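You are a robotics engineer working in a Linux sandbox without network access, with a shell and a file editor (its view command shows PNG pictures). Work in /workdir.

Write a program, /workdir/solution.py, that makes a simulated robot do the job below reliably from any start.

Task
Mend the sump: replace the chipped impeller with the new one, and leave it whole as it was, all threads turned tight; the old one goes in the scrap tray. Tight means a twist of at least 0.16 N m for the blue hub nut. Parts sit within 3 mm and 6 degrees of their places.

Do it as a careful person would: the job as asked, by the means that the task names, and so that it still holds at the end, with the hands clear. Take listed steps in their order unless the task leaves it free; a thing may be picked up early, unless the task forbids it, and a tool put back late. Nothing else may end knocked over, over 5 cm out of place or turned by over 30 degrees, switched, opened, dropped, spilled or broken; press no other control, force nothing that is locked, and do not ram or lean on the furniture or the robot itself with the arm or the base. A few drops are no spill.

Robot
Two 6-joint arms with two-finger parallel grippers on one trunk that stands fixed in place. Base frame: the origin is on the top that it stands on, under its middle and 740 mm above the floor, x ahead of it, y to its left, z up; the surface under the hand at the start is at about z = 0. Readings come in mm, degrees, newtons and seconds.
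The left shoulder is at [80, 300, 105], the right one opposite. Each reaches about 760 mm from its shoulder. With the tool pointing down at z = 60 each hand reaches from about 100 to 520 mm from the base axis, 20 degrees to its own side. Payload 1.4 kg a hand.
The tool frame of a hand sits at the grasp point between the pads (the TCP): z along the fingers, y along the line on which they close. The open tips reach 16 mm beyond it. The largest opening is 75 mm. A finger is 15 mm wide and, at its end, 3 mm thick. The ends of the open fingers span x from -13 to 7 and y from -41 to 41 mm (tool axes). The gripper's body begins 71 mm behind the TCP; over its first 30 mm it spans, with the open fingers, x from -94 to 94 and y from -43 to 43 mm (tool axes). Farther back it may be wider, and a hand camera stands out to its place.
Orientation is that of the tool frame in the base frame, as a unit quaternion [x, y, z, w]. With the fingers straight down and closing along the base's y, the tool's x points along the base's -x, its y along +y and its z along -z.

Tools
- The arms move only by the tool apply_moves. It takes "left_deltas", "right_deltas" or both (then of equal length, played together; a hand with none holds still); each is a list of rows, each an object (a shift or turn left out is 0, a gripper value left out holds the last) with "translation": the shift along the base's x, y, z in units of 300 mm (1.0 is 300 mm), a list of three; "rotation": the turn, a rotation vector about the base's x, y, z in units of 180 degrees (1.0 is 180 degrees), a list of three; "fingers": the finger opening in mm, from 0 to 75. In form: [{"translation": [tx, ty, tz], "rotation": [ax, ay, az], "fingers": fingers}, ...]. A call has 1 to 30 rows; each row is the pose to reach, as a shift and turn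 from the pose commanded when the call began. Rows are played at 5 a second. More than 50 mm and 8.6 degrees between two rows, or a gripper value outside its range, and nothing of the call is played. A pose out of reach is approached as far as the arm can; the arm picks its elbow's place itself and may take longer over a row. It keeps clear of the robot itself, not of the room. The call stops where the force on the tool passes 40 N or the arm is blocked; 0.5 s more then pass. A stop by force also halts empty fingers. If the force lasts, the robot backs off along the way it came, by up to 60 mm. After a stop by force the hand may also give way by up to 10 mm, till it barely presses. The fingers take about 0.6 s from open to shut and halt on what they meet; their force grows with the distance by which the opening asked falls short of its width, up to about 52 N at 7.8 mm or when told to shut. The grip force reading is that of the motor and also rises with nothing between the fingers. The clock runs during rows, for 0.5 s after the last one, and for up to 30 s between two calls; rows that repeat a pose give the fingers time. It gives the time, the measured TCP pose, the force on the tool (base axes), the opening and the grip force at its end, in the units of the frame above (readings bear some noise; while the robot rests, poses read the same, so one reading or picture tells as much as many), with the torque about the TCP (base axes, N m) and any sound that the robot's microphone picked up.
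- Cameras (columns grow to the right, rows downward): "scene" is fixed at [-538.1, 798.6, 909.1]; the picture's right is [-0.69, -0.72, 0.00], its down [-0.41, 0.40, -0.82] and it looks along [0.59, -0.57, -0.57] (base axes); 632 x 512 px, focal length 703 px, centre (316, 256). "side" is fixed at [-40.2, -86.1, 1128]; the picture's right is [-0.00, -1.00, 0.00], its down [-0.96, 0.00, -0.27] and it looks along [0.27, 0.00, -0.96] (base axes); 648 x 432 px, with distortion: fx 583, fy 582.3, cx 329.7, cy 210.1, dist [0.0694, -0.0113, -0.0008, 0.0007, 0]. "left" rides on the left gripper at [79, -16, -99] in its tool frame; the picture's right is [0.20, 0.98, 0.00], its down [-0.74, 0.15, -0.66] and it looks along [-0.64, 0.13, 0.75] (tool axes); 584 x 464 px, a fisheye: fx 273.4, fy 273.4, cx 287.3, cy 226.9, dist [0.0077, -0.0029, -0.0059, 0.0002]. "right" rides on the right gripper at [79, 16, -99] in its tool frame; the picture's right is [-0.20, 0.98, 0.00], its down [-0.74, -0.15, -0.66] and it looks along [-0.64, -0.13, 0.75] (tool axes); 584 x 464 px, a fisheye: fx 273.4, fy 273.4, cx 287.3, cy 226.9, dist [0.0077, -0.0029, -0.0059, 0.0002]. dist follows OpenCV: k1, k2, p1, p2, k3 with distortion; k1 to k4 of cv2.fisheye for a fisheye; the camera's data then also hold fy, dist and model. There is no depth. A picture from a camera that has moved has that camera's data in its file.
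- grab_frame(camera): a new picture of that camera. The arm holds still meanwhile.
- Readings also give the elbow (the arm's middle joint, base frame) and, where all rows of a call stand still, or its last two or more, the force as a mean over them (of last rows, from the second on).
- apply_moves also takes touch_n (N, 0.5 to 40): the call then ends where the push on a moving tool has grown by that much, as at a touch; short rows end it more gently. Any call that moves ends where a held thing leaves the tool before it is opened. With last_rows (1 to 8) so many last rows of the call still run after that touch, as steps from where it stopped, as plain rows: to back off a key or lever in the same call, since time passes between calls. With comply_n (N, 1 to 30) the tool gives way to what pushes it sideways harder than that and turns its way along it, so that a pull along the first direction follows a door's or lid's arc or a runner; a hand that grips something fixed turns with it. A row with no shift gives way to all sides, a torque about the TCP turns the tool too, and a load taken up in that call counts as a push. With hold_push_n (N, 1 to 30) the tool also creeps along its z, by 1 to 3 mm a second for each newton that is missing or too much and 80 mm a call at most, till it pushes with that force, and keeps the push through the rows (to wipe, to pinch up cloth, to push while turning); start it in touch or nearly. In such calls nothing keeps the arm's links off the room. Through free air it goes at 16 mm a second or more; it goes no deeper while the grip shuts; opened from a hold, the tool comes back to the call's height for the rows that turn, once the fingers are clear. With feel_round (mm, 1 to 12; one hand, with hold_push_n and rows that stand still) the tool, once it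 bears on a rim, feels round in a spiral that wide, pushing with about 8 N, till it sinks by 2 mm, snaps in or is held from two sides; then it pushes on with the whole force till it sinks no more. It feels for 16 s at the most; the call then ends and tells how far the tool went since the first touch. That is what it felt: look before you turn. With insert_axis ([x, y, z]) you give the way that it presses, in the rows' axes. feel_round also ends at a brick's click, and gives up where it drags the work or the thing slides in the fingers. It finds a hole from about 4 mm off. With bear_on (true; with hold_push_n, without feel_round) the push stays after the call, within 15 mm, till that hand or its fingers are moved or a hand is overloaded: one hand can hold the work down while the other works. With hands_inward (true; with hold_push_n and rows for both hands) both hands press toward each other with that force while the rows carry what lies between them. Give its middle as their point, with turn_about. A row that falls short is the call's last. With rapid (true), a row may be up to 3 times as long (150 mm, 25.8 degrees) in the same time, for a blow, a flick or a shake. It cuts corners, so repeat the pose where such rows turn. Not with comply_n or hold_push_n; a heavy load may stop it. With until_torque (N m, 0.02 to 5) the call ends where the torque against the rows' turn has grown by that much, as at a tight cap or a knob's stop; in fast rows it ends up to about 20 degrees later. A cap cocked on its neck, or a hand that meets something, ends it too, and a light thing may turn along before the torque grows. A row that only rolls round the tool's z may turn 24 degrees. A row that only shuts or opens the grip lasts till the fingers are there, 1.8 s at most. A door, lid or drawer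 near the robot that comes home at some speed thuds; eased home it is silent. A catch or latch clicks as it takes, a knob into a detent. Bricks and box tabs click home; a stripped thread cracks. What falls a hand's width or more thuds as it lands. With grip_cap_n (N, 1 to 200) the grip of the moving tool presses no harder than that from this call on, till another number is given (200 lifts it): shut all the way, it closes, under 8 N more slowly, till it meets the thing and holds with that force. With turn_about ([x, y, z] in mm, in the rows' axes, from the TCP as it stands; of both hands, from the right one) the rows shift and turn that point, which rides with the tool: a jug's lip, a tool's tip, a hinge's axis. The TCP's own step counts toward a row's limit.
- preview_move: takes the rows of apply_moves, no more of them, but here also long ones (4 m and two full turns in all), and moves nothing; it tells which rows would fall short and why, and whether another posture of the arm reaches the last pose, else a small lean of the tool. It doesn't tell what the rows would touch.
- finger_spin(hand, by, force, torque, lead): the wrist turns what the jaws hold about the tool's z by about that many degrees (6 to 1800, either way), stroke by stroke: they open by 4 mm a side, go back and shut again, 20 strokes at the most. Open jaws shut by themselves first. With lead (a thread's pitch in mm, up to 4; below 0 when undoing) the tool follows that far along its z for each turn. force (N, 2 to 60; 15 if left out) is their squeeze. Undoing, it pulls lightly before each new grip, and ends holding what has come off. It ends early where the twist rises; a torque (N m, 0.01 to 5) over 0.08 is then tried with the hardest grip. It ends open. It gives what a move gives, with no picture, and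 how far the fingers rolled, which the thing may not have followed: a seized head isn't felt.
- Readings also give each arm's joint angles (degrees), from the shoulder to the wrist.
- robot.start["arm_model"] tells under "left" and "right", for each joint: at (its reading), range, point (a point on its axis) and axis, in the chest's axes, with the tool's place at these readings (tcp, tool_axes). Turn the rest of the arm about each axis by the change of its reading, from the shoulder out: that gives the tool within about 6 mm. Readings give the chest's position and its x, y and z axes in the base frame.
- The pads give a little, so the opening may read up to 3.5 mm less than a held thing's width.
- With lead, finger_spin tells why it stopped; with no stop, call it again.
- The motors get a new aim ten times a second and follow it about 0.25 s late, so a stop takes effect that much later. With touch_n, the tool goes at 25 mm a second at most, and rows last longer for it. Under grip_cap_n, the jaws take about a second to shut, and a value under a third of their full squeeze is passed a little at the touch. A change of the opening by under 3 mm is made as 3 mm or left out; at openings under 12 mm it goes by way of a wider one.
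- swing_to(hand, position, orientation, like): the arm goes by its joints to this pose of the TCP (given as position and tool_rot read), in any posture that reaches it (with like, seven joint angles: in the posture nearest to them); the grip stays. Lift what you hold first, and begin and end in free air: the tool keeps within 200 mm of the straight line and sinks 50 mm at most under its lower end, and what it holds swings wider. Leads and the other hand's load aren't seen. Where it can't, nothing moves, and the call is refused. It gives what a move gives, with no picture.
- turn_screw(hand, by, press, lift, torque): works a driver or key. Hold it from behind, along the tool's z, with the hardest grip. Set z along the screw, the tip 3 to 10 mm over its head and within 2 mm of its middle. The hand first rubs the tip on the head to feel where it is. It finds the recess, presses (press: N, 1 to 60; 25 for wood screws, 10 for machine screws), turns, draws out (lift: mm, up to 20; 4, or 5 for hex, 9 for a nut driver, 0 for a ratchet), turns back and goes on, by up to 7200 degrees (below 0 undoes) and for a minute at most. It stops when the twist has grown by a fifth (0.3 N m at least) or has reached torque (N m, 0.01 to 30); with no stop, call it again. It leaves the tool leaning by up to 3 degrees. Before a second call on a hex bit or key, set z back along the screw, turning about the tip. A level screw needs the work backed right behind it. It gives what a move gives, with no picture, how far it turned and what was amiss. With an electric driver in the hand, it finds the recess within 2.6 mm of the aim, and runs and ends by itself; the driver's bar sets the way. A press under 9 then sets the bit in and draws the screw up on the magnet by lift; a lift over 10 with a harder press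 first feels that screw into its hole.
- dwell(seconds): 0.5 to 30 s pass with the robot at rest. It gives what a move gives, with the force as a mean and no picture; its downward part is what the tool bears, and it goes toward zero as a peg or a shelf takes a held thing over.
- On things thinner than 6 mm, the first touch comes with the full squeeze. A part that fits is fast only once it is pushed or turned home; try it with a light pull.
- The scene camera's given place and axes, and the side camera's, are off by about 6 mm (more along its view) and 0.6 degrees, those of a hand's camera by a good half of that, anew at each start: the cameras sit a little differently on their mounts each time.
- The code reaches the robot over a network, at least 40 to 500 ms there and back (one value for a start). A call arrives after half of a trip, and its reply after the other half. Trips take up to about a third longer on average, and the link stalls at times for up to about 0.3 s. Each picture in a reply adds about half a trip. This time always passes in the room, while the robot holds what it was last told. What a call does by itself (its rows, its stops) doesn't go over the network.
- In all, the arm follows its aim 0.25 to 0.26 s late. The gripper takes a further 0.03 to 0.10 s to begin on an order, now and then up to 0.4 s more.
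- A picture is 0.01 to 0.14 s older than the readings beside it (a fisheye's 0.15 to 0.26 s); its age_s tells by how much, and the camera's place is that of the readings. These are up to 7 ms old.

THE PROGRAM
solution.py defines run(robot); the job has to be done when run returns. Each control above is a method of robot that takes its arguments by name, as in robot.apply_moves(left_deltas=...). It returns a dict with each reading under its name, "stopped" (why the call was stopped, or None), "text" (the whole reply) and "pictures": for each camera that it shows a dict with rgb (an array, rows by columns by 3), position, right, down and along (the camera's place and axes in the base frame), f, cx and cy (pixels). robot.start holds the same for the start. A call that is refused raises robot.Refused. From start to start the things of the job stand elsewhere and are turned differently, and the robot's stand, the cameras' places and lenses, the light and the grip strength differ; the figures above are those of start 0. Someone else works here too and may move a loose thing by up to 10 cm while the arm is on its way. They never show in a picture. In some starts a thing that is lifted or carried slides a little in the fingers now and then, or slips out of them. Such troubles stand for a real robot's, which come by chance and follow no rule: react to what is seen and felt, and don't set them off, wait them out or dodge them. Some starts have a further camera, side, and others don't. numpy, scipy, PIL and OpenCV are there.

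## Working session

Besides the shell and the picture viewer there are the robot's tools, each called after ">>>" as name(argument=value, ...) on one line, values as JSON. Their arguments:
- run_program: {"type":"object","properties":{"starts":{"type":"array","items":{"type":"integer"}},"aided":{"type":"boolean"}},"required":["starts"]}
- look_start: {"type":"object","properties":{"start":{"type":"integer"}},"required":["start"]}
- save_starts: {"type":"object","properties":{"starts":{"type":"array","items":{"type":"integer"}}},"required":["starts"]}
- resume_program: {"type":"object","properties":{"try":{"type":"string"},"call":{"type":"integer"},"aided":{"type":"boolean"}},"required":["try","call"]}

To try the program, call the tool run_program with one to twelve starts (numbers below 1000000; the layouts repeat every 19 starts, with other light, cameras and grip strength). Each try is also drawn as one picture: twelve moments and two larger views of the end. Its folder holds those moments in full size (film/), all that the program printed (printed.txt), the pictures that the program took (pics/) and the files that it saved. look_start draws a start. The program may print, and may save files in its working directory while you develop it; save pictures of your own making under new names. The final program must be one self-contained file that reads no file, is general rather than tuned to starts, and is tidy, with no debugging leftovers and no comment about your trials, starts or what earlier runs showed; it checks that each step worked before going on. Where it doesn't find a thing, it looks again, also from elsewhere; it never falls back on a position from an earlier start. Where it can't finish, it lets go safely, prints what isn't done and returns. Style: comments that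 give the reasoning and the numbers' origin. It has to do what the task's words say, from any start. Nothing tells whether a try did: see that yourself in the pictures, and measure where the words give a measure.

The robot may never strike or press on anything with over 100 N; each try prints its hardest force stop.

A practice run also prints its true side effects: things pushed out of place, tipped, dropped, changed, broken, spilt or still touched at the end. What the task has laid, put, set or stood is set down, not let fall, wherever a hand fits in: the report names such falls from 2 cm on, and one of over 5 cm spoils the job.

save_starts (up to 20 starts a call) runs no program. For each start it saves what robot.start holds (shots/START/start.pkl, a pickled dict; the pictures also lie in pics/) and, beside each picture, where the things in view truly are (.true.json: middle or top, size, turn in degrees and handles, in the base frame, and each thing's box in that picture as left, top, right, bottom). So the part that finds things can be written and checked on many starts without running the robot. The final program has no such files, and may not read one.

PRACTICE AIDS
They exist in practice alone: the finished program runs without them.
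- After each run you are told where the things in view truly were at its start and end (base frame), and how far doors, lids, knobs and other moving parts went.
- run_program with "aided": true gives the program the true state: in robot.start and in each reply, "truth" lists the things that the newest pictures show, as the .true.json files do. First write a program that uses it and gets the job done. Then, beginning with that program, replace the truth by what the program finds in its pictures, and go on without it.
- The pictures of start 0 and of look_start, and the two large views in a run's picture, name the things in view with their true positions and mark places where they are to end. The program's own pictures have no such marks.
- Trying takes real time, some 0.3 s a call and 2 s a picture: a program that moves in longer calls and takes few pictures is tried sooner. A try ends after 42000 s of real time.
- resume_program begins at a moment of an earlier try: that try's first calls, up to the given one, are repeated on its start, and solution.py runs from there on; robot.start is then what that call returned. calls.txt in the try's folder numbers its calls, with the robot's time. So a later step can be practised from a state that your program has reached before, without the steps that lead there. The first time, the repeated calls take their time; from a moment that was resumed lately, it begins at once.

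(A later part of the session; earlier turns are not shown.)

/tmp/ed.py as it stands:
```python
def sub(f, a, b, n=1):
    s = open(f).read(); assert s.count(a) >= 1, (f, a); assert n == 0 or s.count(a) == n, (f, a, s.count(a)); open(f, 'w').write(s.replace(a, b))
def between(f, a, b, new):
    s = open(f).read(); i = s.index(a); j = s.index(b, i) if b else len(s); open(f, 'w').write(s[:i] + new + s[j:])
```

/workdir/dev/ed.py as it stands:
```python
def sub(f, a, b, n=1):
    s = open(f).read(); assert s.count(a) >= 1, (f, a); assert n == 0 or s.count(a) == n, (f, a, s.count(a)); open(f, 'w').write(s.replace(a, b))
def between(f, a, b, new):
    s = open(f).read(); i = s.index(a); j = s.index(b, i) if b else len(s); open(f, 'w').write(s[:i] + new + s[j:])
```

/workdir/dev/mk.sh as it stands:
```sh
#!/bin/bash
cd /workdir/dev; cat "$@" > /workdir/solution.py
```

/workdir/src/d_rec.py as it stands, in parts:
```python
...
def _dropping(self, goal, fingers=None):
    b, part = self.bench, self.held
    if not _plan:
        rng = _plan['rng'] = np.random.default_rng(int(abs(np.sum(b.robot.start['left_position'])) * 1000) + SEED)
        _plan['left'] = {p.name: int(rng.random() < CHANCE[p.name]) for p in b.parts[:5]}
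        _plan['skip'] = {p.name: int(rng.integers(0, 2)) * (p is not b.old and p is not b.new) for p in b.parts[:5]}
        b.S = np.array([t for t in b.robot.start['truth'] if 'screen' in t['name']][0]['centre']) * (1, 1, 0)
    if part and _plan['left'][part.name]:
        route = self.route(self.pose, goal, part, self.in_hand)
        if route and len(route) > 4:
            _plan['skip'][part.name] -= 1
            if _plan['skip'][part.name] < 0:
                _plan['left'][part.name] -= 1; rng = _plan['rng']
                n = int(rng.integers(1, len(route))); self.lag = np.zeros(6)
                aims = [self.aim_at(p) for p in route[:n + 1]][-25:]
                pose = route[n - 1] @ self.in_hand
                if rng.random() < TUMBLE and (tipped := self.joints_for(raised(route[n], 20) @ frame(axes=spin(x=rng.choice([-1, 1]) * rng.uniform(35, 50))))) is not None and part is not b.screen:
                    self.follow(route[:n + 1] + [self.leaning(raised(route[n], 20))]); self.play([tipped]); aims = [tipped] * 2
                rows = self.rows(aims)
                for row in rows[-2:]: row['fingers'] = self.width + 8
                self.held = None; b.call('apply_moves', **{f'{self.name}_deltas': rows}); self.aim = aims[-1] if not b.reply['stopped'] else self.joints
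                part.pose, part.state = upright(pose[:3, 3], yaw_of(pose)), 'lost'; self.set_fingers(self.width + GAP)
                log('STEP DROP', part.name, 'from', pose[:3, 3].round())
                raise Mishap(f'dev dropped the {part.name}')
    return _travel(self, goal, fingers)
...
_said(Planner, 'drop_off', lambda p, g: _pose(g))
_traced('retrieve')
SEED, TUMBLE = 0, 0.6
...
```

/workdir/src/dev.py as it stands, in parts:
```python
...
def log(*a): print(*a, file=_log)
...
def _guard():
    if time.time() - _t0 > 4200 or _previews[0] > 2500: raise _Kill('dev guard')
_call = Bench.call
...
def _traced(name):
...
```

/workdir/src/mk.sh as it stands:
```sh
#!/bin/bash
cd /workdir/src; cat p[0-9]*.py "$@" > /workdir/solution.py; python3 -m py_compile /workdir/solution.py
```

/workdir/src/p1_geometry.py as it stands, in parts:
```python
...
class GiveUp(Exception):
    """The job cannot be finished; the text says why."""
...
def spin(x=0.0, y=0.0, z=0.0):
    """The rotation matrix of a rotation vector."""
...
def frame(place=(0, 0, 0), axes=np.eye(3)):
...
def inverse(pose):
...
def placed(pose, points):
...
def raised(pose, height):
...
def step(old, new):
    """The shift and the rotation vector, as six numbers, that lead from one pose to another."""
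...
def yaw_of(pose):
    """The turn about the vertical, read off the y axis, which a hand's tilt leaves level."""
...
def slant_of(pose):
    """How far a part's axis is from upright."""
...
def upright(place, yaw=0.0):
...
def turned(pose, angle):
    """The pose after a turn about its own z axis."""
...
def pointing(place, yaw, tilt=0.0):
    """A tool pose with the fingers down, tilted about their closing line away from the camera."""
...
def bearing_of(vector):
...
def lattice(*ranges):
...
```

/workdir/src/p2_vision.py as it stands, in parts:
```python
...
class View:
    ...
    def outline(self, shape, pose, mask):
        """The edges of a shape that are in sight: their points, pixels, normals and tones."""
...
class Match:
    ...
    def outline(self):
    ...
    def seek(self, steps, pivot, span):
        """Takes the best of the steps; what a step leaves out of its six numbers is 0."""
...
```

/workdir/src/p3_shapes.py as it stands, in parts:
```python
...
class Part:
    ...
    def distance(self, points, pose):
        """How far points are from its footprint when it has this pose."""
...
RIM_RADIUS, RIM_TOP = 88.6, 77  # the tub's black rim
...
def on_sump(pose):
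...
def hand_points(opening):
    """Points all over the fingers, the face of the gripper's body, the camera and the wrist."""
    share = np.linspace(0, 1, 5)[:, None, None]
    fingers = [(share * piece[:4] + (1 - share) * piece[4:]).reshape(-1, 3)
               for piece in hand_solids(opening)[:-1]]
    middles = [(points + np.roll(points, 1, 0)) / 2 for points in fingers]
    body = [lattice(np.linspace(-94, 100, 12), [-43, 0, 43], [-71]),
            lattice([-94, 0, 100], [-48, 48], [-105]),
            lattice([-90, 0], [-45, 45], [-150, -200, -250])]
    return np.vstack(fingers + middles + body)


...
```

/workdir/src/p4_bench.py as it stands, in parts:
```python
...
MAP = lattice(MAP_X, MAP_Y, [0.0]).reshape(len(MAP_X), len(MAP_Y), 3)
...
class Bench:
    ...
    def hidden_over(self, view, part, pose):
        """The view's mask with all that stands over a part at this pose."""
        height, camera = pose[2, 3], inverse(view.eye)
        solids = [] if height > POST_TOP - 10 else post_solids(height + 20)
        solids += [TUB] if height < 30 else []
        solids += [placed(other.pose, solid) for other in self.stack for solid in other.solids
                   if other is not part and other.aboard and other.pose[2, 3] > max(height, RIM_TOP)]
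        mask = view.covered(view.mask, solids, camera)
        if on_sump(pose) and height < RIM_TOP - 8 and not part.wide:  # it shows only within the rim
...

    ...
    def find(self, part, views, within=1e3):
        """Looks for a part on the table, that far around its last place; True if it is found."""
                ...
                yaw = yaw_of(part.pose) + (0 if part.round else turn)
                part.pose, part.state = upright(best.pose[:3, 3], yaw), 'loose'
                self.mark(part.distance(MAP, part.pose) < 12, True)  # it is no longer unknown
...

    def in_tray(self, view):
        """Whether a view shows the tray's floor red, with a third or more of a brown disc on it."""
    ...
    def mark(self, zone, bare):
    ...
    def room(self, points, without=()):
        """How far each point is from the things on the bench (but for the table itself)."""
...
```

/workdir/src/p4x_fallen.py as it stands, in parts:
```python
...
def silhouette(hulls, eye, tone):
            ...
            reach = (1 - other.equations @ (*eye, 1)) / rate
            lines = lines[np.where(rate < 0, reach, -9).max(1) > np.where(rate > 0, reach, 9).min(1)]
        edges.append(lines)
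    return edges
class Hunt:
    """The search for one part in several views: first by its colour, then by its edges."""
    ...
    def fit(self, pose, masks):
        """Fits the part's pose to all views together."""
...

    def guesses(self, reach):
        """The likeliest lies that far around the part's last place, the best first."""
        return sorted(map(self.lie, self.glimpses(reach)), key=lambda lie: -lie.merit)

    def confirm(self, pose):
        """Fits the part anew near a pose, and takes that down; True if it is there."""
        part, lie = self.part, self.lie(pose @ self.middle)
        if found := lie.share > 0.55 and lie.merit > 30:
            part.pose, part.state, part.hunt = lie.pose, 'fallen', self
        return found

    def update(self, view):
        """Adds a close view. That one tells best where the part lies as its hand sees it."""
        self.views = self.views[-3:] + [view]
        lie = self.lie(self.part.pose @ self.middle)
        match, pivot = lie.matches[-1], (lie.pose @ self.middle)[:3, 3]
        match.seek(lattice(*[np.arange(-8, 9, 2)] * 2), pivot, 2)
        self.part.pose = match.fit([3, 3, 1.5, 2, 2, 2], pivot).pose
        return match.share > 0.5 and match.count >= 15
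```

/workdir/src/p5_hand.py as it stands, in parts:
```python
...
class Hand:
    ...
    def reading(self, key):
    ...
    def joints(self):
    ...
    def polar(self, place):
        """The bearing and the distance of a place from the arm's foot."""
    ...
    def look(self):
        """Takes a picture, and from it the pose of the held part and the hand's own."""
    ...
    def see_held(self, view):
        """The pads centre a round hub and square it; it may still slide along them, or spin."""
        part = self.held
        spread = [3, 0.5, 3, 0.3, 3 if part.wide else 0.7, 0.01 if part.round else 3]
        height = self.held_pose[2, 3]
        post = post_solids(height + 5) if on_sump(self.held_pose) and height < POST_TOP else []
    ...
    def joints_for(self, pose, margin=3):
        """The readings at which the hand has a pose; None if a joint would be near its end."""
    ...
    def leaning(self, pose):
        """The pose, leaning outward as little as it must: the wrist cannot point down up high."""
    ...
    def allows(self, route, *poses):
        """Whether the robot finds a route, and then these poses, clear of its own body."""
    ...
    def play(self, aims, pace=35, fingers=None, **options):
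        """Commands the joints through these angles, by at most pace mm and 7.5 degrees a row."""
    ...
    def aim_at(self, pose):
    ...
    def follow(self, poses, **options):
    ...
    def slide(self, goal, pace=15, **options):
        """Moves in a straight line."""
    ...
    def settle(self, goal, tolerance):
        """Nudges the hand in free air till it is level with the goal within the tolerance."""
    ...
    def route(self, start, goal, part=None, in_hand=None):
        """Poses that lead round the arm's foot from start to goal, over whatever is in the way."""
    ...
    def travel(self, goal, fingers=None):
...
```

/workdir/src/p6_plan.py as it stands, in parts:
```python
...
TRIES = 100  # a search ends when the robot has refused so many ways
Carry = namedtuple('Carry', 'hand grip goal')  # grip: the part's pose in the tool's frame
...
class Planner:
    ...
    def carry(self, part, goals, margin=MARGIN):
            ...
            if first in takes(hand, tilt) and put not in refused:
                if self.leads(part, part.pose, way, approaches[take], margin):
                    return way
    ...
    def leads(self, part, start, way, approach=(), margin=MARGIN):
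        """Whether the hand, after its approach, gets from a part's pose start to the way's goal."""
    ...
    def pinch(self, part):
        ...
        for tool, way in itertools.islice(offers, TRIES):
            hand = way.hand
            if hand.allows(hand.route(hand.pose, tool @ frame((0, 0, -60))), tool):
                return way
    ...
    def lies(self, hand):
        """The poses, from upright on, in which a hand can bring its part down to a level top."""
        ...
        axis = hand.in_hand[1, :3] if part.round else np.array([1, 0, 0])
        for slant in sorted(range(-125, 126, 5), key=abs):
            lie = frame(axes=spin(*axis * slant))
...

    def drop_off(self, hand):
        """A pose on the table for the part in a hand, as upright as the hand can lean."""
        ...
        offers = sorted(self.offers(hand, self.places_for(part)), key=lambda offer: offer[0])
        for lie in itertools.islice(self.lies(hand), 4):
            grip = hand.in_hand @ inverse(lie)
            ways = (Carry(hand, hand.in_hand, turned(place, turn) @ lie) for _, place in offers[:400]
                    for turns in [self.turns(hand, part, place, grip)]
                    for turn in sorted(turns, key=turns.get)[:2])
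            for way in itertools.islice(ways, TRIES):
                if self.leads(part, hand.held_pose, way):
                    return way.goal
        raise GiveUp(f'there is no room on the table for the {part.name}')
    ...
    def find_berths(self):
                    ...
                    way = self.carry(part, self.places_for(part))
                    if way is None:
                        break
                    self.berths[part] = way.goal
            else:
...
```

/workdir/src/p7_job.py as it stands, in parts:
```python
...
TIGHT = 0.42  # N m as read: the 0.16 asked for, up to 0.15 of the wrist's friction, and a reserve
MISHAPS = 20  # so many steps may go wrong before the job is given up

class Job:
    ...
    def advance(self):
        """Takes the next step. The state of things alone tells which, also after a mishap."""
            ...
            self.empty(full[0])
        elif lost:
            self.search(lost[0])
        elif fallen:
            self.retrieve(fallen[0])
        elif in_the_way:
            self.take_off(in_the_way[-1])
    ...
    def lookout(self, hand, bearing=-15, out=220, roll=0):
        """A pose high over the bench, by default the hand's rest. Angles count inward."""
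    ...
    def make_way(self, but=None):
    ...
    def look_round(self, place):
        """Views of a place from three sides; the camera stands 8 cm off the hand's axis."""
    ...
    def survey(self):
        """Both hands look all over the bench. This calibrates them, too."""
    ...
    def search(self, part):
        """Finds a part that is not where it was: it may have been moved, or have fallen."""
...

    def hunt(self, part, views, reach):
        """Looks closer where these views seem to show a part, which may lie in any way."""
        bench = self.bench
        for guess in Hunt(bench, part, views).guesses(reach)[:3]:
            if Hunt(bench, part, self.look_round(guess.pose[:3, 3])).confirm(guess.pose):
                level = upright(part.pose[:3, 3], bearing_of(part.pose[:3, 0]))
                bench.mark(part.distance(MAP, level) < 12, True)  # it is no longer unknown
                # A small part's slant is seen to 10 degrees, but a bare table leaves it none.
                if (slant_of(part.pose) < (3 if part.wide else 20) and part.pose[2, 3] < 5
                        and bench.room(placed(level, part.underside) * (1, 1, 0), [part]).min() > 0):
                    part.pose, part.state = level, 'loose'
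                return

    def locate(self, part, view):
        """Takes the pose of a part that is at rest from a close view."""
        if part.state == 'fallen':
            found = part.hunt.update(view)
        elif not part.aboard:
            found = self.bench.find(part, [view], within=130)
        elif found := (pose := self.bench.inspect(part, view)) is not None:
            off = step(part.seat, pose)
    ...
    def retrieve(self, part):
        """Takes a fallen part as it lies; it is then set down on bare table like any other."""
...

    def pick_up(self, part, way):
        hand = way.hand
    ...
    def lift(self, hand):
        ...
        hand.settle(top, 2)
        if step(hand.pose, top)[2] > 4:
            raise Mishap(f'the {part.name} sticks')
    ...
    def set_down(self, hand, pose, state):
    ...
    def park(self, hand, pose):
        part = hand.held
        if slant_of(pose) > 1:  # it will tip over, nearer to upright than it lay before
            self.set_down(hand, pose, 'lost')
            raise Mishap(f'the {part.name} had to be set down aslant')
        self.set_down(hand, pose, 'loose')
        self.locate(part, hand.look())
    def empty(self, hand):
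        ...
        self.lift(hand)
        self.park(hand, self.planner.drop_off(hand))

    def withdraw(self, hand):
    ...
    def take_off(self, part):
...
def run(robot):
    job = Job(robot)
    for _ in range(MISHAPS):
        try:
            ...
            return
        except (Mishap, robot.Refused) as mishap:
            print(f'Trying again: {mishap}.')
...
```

```bash
cd /workdir/src; cat > d_lean.py <<'E'

# ---- dev: at which TCP height does the leaning, empty hand meet the table? ----
def _run(robot):
    job = Job(robot)
    for hand in job.hands: hand.slide(job.lookout(hand), pace=30)
    job.survey(); b = job.bench; hand = job.hands[0]
    table = MAP[::5, ::5].reshape(-1, 3); room = b.room(table)
    for axis, lean in [('y', 0)] + [('y', s * a) for s in (1, -1) for a in (25, 35, 45, 55, 65)] + [('x', a) for a in (40, 55, 70, -55, -70, 85)]:
        pts = hand_points(47); found = None
        offers = sorted((abs(hand.polar(p)[1] - 330) / 20 + np.linalg.norm(p) / 50, tuple(p)) for p, r in zip(table, room) if r > 40 and 200 < hand.polar(p)[1] < 480)
        for _, p in offers[:300]:
            for roll in (0, 30, -30, 60, -60, 90, -90):
                pose = pointing(p, hand.polar(np.array(p))[0] + roll) @ frame(axes=spin(**{axis: lean}))
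                low = placed(pose, pts)[:, 2].min(); pose = raised(pose, -low)
                fat = placed(pose, np.vstack([pts, pts * (1.4, 1.4, 1)])); fat[:, 2] = np.maximum(fat[:, 2], 0)
                if b.room(fat).min() > 15 and all(hand.joints_for(raised(pose, up), 5) is not None for up in (-10, 70)) and hand.allows(hand.route(hand.pose, raised(pose, 70)), pose):
                    found = pose; break
            if found is not None: break
        if found is None: log('STEP LEAN', axis, lean, 'none'); continue
        try:
            hand.travel(raised(found, 70), fingers=47); hand.look(); hand.slide(raised(found, 45)); hand.settle(raised(found, 45), 2)
            for up in range(40, -16, -4):
                hand.slide(raised(found, up), pace=8)
                if step(raised(found, up), hand.pose)[2] > 5.5: break
            log('STEP LEAN', axis, lean, 'model z', round(found[2, 3], 1), 'met at', hand.pose[2, 3].round(1), 'lean', round(180 - slant_of(hand.pose), 1), 'xrise', hand.pose[2, 0].round(2), 'F', hand.reading('wrist_force'), found[:2, 3], round(yaw_of(found)))
            robot.grab_frame(camera='scene')
            hand.slide(raised(found, 70))
        except Mishap as m: log('STEP LEAN', axis, lean, m)
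E
./mk.sh dev.py d_lean.py
```

```text
(no output)
```

>>> run_program(starts=[3])

```text
start 3: the program ran to its end; ended at 264 s after 262 calls; force stops 0; side effects: none; picture: runs/040_start3/film.png
truly, at the start (base frame, mm): new impeller middle [446.0, 260.0, 11.0], turned -143.0 degrees; filter screen middle [333.0, 60.0, 83.0], turned -90.0 degrees; spare spray arm middle [333.0, 60.0, 104.0], turned -90.0 degrees; blue hub nut middle [333.0, 60.0, 125.0], turned -90.0 degrees; scrap tray top [271.0, -165.0, 4.0], turned 112.0 degrees; white key cap middle [398.0, 450.0, 14.0], turned -95.0 degrees; scrap tray middle [271.0, -165.0, 13.0], turned -68.0 degrees; panel fascia middle [283.0, 475.0, 21.0], turned -92.0 degrees; purple key cap middle [398.0, 510.0, 14.0], turned -85.0 degrees; sump leaflet middle [596.0, -158.0, 133.0], turned -96.0 degrees; thumb nut middle [468.0, 540.0, 8.0], turned -90.0 degrees; red key cap middle [398.0, 570.0, 14.0], turned -100.0 degrees; thumb nut middle [468.0, 610.0, 8.0], turned -90.0 degrees; green key cap middle [398.0, 630.0, 14.0], turned -80.0 degrees; grey bonnet middle [223.0, -600.0, 30.0], turned -90.0 degrees; steel plunger middle [133.0, -618.0, 25.0], turned -90.0 degrees
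truly, at the end (base frame, mm): new impeller middle [446.0, 260.0, 11.0], turned -143.0 degrees; filter screen middle [333.0, 60.0, 83.0], turned -90.0 degrees; spare spray arm middle [333.0, 60.0, 104.0], turned -90.0 degrees; blue hub nut middle [333.0, 60.0, 125.0], turned -90.0 degrees; scrap tray top [271.0, -165.0, 4.0], turned 112.0 degrees; scrap tray middle [271.0, -165.0, 13.0], turned -68.0 degrees; grey bonnet middle [223.0, -600.0, 30.0], turned -90.0 degrees; steel plunger middle [133.0, -618.0, 25.0], turned -90.0 degrees; plunger block middle [133.0, -640.0, 8.0], turned -90.0 degrees; grey bonnet middle [223.0, -685.0, 30.0], turned -90.0 degrees; steel plunger middle [133.0, -662.0, 25.0], turned -90.0 degrees; red diaphragm middle [53.0, -610.0, 8.0], turned -90.0 degrees; sump leaflet middle [596.0, -158.0, 133.0], turned -96.0 degrees
```

```bash
cd /workdir; grep 'LEAN' runs/040_start3/log.txt | cut -c11-; ls runs/040_start3/pics | grep scene | grep png
```

```text
y 0 model z 14.5 met at 15.1 lean 0.5 xrise -0.01 F [ 2.1 -2.8  7.1] [-165.  -75.] -71
y 25 model z 16.5 met at 18.3 lean 25.0 xrise 0.42 F [-0.1 -0.7  2.4] [-180. -150.] -166
y 35 model z 16.5 met at 18.2 lean 35.3 xrise 0.58 F [-1.2 -3.4  4.5] [-180. -150.] -166
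y 45 none
y 55 none
y 65 none
y -25 model z 15.9 met at 15.8 lean 24.9 xrise -0.42 F [-0.3 -0.5  8.3] [-165.  -60.] -69
y -35 model z 15.6 met at 15.5 lean 35.1 xrise -0.57 F [-1.9  3.  11.4] [-165.  -75.] -70
y -45 model z 20.5 met at 15.1 lean 45.5 xrise -0.71 F [-0.8  1.4  8.4] [-165.  -75.] -70
y -55 model z 41.2 met at 31.8 lean 55.3 xrise -0.82 F [0.1 0.8 4.6] [-150.  -60.] -66
y -65 model z 60.6 met at 50.7 lean 65.3 xrise -0.91 F [ 0.  -0.7  3.3] [-150.  -60.] -66
x 40 model z 28.1 met at 28.4 lean 40.3 xrise -0.0 F [ 3.3 -2.4  4.9] [-210.  -90.] -78
x 55 model z 30.0 met at 32.4 lean 55.0 xrise 0.01 F [-1.3  3.7  3.2] [-300. -180.] -63
x 70 none
x -55 model z 30.0 met at 30.4 lean 55.6 xrise -0.01 F [-0.7 -1.5  3.6] [-150.  -60.] -97
x -70 none
x 85 none
000_scene.png
061_scene.png
083_scene.png
107_scene.png
132_scene.png
155_scene.png
179_scene.png
202_scene.png
225_scene.png
247_scene.png
268_scene.png
290_scene.png
```

```bash
cd /workdir/src; python3 - <<'E'
exec(open('/workdir/dev/ed.py').read())
f='d_lean.py'
sub(f,"[('y', 0)] + [('y', s * a) for s in (1, -1) for a in (25, 35, 45, 55, 65)] + [('x', a) for a in (40, 55, 70, -55, -70, 85)]","[('y', a) for a in (40, 45, 50, 55, 62, -50, -60)] + [('x', a) for a in (62, -62, 70, -70)]")
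sub(f,"if r > 40 and 200 < hand.polar(p)[1] < 480","if r > 30 and 150 < hand.polar(p)[1] < 560")
sub(f,"offers[:300]","offers[::3][:400]")
sub(f,"(0, 30, -30, 60, -60, 90, -90)","(0, 30, -30, 60, -60, 90, -90, 105, -105)")
sub(f,"(1.4, 1.4, 1)","(1.2, 1.2, 1)")
sub(f,"b.room(fat).min() > 15 and all(hand.joints_for(raised(pose, up), 5)","b.room(fat).min() > 8 and all(hand.joints_for(raised(pose, up), 3)")
sub(f,"round(yaw_of(found)))","round(yaw_of(found)), 'roll', roll, hand.joints.round())")
E
./mk.sh dev.py d_lean.py
```

```text
(no output)
```

>>> run_program(starts=[3])

```text
start 3: the program ran to its end; ended at 277 s after 265 calls; force stops 0; side effects: none; picture: runs/041_start3/film.png
truly, at the start (base frame, mm): new impeller middle [446.0, 260.0, 11.0], turned -143.0 degrees; filter screen middle [333.0, 60.0, 83.0], turned -90.0 degrees; spare spray arm middle [333.0, 60.0, 104.0], turned -90.0 degrees; blue hub nut middle [333.0, 60.0, 125.0], turned -90.0 degrees; scrap tray top [271.0, -165.0, 4.0], turned 112.0 degrees; white key cap middle [398.0, 450.0, 14.0], turned -95.0 degrees; scrap tray middle [271.0, -165.0, 13.0], turned -68.0 degrees; panel fascia middle [283.0, 475.0, 21.0], turned -92.0 degrees; purple key cap middle [398.0, 510.0, 14.0], turned -85.0 degrees; sump leaflet middle [596.0, -158.0, 133.0], turned -96.0 degrees; thumb nut middle [468.0, 540.0, 8.0], turned -90.0 degrees; red key cap middle [398.0, 570.0, 14.0], turned -100.0 degrees; thumb nut middle [468.0, 610.0, 8.0], turned -90.0 degrees; green key cap middle [398.0, 630.0, 14.0], turned -80.0 degrees; grey bonnet middle [223.0, -600.0, 30.0], turned -90.0 degrees; steel plunger middle [133.0, -618.0, 25.0], turned -90.0 degrees
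truly, at the end (base frame, mm): new impeller middle [446.0, 260.0, 11.0], turned -143.0 degrees; filter screen middle [333.0, 60.0, 83.0], turned -90.0 degrees; spare spray arm middle [333.0, 60.0, 104.0], turned -90.0 degrees; blue hub nut middle [333.0, 60.0, 125.0], turned -90.0 degrees; scrap tray top [271.0, -165.0, 4.0], turned 112.0 degrees; scrap tray middle [271.0, -165.0, 13.0], turned -68.0 degrees; grey bonnet middle [223.0, -600.0, 30.0], turned -90.0 degrees; steel plunger middle [133.0, -618.0, 25.0], turned -90.0 degrees; plunger block middle [133.0, -640.0, 8.0], turned -90.0 degrees; grey bonnet middle [223.0, -685.0, 30.0], turned -90.0 degrees; steel plunger middle [133.0, -662.0, 25.0], turned -90.0 degrees; red diaphragm middle [53.0, -610.0, 8.0], turned -90.0 degrees; sump leaflet middle [596.0, -158.0, 133.0], turned -96.0 degrees; panel fascia middle [283.0, 475.0, 21.0], turned -92.0 degrees; white key cap middle [398.0, 450.0, 14.0], turned -95.0 degrees
```

```bash
cd /workdir; grep 'LEAN' runs/041_start3/log.txt | cut -c11-; ls runs/041_start3/pics | grep scene | grep png | tr '\n' ' '
```

```text
y 40 model z 16.2 met at 21.0 lean 39.9 xrise 0.64 F [-0.9 -1.7  5.2] [-150. -105.] -160 roll -90 [ 91.  40.  90.  66. 127. -63.]
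y 45 model z 16.3 met at 29.6 lean 45.1 xrise 0.71 F [-2.1 -1.3  7.1] [-135. -135.] -174 roll -105 [ 91.  37.  96.  54. 135. -80.]
y 50 model z 26.4 met at 37.7 lean 49.9 xrise 0.77 F [-0.6  1.3  4. ] [-135. -135.] -174 roll -105 [ 92.  38.  95.  56. 139. -78.]
y 55 model z 36.3 met at 47.7 lean 55.2 xrise 0.82 F [0.4 2.7 4. ] [-180. -180.] 178 roll -105 [ 99.  44.  86.  60. 145. -78.]
y 62 model z 49.7 met at 54.4 lean 62.0 xrise 0.88 F [ 1.2 -1.7  4.4] [120. 360.] -88 roll -105 [  7.  45.  89.  62. 151. -72.]
y -50 model z 31.0 met at 19.5 lean 50.1 xrise -0.77 F [-0.1  0.6  1.4] [-135.  -60.] -64 roll 0 [ 65. -10. 151. -12.  90.   2.]
y -60 model z 51.1 met at 38.1 lean 59.8 xrise -0.86 F [-0.2  0.4  1. ] [-135.  -60.] -64 roll 0 [ 65. -15. 158. -23.  90.   2.]
x 62 model z 30.2 met at 30.8 lean 64.1 xrise -0.0 F [5.6 3.  5.3] [-255.  -45.] -25 roll 60 [ 54.   1. 159. -23.  37.  51.]
x -62 model z 30.2 met at 29.5 lean 62.6 xrise -0.0 F [-0.9  0.2  2.8] [-135. -105.] -97 roll -30 [ 92.  29. 111.  28. 152. -12.]
x 70 model z 29.9 met at 31.9 lean 71.0 xrise 0.01 F [0.5 0.  4.7] [-165. -165.] 30 roll 105 [ 75.  21. 155. -66. 104.  97.]
x -70 model z 29.9 met at 29.6 lean 71.5 xrise -0.0 F [-4.3  1.   9.2] [-135.   30.] -116 roll -60 [ 97.   2. 167. -31. 154. -44.]
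000_scene.png 063_scene.png 088_scene.png 107_scene.png 128_scene.png 153_scene.png 178_scene.png 202_scene.png 223_scene.png 247_scene.png 271_scene.png 293_scene.png 
```

```bash
cd /workdir; cat > /tmp/e.py <<'E'
exec(open('/workdir/dev/ed.py').read())
f='/workdir/src/p3_shapes.py'
between(f,"    body = [lattice(np.linspace(-94, 100, 12)","    return np.vstack(fingers + middles + body)",'''    across = np.linspace(-43, 43, 7)
    body = [lattice([-94, -78], across, [-52]), lattice(np.linspace(-94, 92, 12), across, [-71]),
            lattice([-94, 0, 100], [-48, 0, 48], [-105]),
            lattice([-90, 0], [-45, 45], [-150, -200, -250])]
''')
f='/workdir/src/p4x_fallen.py'
between(f,"    def guesses(self, reach):",None,'''    def guesses(self, reach):
        """The likeliest lies that far around the part's last place, the best first."""
        glimpses = [self.part.pose @ self.middle, *self.glimpses(reach)]
        return sorted(map(self.lie, glimpses), key=lambda lie: -lie.merit)

    def grounded(self, pose):
        """Heights are seen poorly, so what lies about as low as the table is put right on it."""
        foot = placed(pose, self.part.corners)[:, 2].min()
        return raised(pose, -foot * (foot < 12))

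    def confirm(self, pose):
        """Fits the part anew near a pose, and takes that down; True if it is there."""
        part, lie = self.part, self.lie(pose @ self.middle)
        # A small shape fits by chance here and there, with up to two thirds of its outline.
        if found := lie.share > (0.55 if part.wide else 0.7) and lie.merit > 45:
            part.pose, part.state, part.hunt = self.grounded(lie.pose), 'fallen', self
        return found

    def update(self, view):
        """Adds a close view. That one tells best where the part lies as its hand sees it."""
        self.views = self.views[-3:] + [view]
        lie = self.lie(self.part.pose @ self.middle)
        match = lie.matches[-1]
        match.pose = self.grounded(lie.pose)
        pivot = (match.pose @ self.middle)[:3, 3]
        match.seek(lattice(*[np.arange(-14, 15, 2)] * 2), pivot, 2)
        self.part.pose = match.fit([3, 3, 1, 2, 2, 2], pivot).pose
        return match.share > 0.5 and match.count >= 15


''')
f='/workdir/src/p6_plan.py'
between(f,"        for slant in sorted(range(-125, 126, 5), key=abs):","    def drop_off(",'''        # Let go beyond 110 degrees, a part falls on its head. An impeller does so from 75 on,
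        # unless it is laid on its rim and its hub.
        impeller = part in (self.bench.old, self.bench.new)
        slants = [*range(0, 66, 5), 135] if impeller else range(0, 111, 5)
        for slant, side in itertools.product(slants, (1, -1)):
            lie = frame(axes=spin(*axis * slant * side))
            foot, gap = (placed(pose, points)[:, 2].min() for pose, points in (
                (lie, part.corners), (lie @ inverse(hand.in_hand), points)))
            if gap > foot - 6 and (slant or side > 0):  # it may fall by 1 cm
                yield raised(lie, max(-foot, 4 - gap))

''')
sub(f,"for lie in itertools.islice(self.lies(hand), 4):","for lie in self.lies(hand):")
f='/workdir/src/p7_job.py'
sub(f,"MISHAPS = 20  # so many steps may go wrong before the job is given up","STEPS = 60  # the job takes ten, and a fallen part up to eight more")
sub(f,"""        elif lost:
            self.search(lost[0])
        elif fallen:
            self.retrieve(fallen[0])
""","""        elif fallen:  # first, since it may lie on top of what is lost
            self.retrieve(fallen[0])
        elif lost:
            self.search(lost[0])
""")
between(f,"    def hunt(self, part, views, reach):","    def locate(",'''    def hunt(self, part, views, reach):
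        """Looks closer where these views seem to show a part, which may lie in any way."""
        bench = self.bench
        for guess in Hunt(bench, part, views).guesses(reach)[:3]:
            views = self.look_round(guess.pose[:3, 3])
            if Hunt(bench, part, views).confirm(guess.pose):
                break
        else:
            return
        level = upright(part.pose[:3, 3], bearing_of(part.pose[:3, 0]))
        bench.mark(part.distance(MAP, level) < 12, True)  # it is no longer unknown
        for other in bench.neighbours(part, 25):  # it may have knocked them aside
            if not bench.find(other, views, within=130):
                other.state = 'lost'
        room = bench.room(placed(level, part.underside) * (1, 1, 0), [part]).min()
        # A small part's slant is seen to 15 degrees, but a bare table leaves it none.
        if slant_of(part.pose) < (3 if part.wide else 20) and part.pose[2, 3] < 7 and room > 0:
            part.pose, part.state = frame((0, 0, -level[2, 3])) @ level, 'loose'

'''.replace("frame((0, 0, -level[2, 3])) @ level","raised(level, -level[2, 3])"))
between(f,"            if way is None:\n                over = [","            hand = way.hand\n            self.make_way(hand)",'''            if way is None:
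                return self.clear_round(part)
''')
sub(f,"    def pick_up(self, part, way):",'''    def clear_round(self, part):
        """Takes away the next of the parts that may keep the hands from a fallen one."""
        close = np.hypot(*part.pose[:2, 3]) < self.bench.arm.reach + 70
        others = [other for other in self.bench.neighbours(part, 20) if other is not self.bench.tray]
        others += [other for other in self.bench.stack if other.state == 'seated' and close]
        if not others:
            raise GiveUp(f'neither hand can get at the {part.name}')
        self.take_off(others[0])

    def pick_up(self, part, way):''')
sub(f,"        if step(hand.pose, top)[2] > 4:","        if on_sump(pose) and step(hand.pose, top)[2] > 4:")
between(f,"        if slant_of(pose) > 1:  # it will tip over","        self.set_down(hand, pose, 'loose')","")
sub(f,"        self.park(hand, self.planner.drop_off(hand))\n","        # Set down aslant, it tips over, nearer to upright than before. The search tells how it lies.\n        self.set_down(hand, self.planner.drop_off(hand), 'lost')\n")
between(f,"    for _ in range(MISHAPS):","        except (Mishap, robot.Refused)",'''    for _ in range(STEPS):
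        try:
            job.advance()
            if job.done:
                print('The sump is mended.')
                return
''')
f='/workdir/src/p4_bench.py'
sub(f,"    def in_tray(self, view):",'''    def neighbours(self, part, within):
        """The loose parts on the table that lie this near to a part."""
        return [other for other in self.parts
                if other is not part and other.state == 'loose' and not other.aboard
                and other.distance(placed(part.pose, part.underside), other.pose).min() < within]

    def in_tray(self, view):''')
f='/workdir/src/d_rec.py'
between(f,"                aims = [self.aim_at(p) for p in route[:n + 1]][-25:]","                part.pose, part.state = upright",'''                pose = route[n - 1] @ self.in_hand; self.follow(route[:n]); last = self.aim_at(route[n])
                if rng.random() < TUMBLE and (tipped := self.joints_for(raised(route[n], 20) @ frame(axes=spin(x=rng.choice([-1, 1]) * rng.uniform(35, 50))))) is not None and part is not b.screen:
                    self.follow([self.leaning(raised(route[n], 20))]); self.play([tipped]); last = tipped
                self.held = None; self.play([last], fingers=self.width + 8)
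''')
sub(f,"_traced('retrieve')","_traced('retrieve'); _traced('clear_round')")
E
python3 /tmp/e.py; cd src; ./mk.sh dev.py d_rec.py; awk 'length>100{print FILENAME": "FNR}' p*.py; sed -n '/def park/,/def withdraw/p' p7_job.py
```

```text
p4_bench.py: 132
p4x_fallen.py: 32
p5_hand.py: 360
p6_plan.py: 172
p7_job.py: 232
p7_job.py: 297
    def park(self, hand, pose):
        part = hand.held
        self.set_down(hand, pose, 'loose')
        self.locate(part, hand.look())

    def empty(self, hand):
        """Frees a hand after a mishap. What is fast stays; else it is set down on bare table."""
        part = hand.held
        if on_sump(hand.held_pose) and self.planner.lift_from(part, hand.held_pose) > 3:
            if not hand.comes_up():
                home = part is self.bench.nut or step(part.seat, hand.held_pose)[2] < 3
                hand.let_go('seated' if home else 'loose')
                return self.withdraw(hand)
        self.lift(hand)
        # Set down aslant, it tips over, nearer to upright than before. The search tells how it lies.
        self.set_down(hand, self.planner.drop_off(hand), 'lost')

    def withdraw(self, hand):
```

```bash
cd /workdir; cat > /tmp/e.py <<'E'
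exec(open('/workdir/dev/ed.py').read())
f='/workdir/src/p4x_fallen.py'
between(f,"    def grounded(self, pose):","    def confirm(",'''    def settled(self, pose):
        """The pose, mended where looks tell little: in its spin, and in a height near the table."""
        turn = bearing_of((inverse(self.part.pose) @ pose)[:3, 0])
        pose = turned(pose, -turn if self.part.round else 180 * (abs(turn) > 90))
        foot = placed(pose, self.part.corners)[:, 2].min()
        return raised(pose, -foot * (foot < 12))

''')
sub(f,"self.grounded(","self.settled(",2)
sub(f,"""            lines = lines[np.where(rate < 0, reach, -9).max(1) > np.where(rate > 0, reach, 9).min(1)]
""","""            enters, leaves = np.where(rate < 0, reach, -9), np.where(rate > 0, reach, 9)
            lines = lines[enters.max(1) > leaves.min(1)]
""")
f='/workdir/src/p4_bench.py'
sub(f,"""        solids += [placed(other.pose, solid) for other in self.stack for solid in other.solids
                   if other is not part and other.aboard and other.pose[2, 3] > max(height, RIM_TOP)]
""","""        for other in self.stack:
            if other is not part and other.aboard and other.pose[2, 3] > max(height, RIM_TOP):
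                solids += [placed(other.pose, solid) for solid in other.solids]
""")
f='/workdir/src/p5_hand.py'
sub(f,"""        part = self.held
        if part and (self.opening < 0.7 * self.width or 'left the tool' in self.bench.reply['text']):
""","""        part, told = self.held, self.bench.reply['text']
        if part and (self.opening < 0.7 * self.width or 'left the tool' in told):
""")
f='/workdir/src/p6_plan.py'
between(f,"        for slant, side in itertools.product(slants, (1, -1)):","            lie = frame(",'''        slants = [slant for slant in slants if slant < 195 - slant_of(hand.in_hand)]
        for slant, side in itertools.product(slants, (1, -1)):
''')
between(f,"            ways = (Carry(hand, hand.in_hand, turned(place","                if self.leads(",'''            ways = (Carry(hand, hand.in_hand, turned(place, turn) @ lie)
                    for _, place in offers[:800:2]
                    for turns in [self.turns(hand, part, place, grip)]
                    for turn in sorted(turns, key=turns.get)[:2])
            for way in itertools.islice(ways, TRIES // 2):
''')
f='/workdir/src/p7_job.py'
between(f,"        close = np.hypot(*part.pose[:2, 3])","        if not others:",'''        bench = self.bench
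        others = [other for other in bench.neighbours(part, 20) if other is not bench.tray]
        if np.hypot(*part.pose[:2, 3]) < bench.arm.reach + 70:
            others += [other for other in bench.stack if other.state == 'seated']
''')
sub(f,"# Set down aslant, it tips over, nearer to upright than before. The search tells how it lies.","# Set down aslant, it tips over, nearer to upright than before. A search tells how it lies.")
sub('/workdir/src/dev.py',"_t0 > 4200","_t0 > 7000")
E
python3 /tmp/e.py; cd src; ./mk.sh dev.py d_rec.py; awk 'length>100{print FILENAME": "FNR}' p*.py
```

```text
(no output)
```

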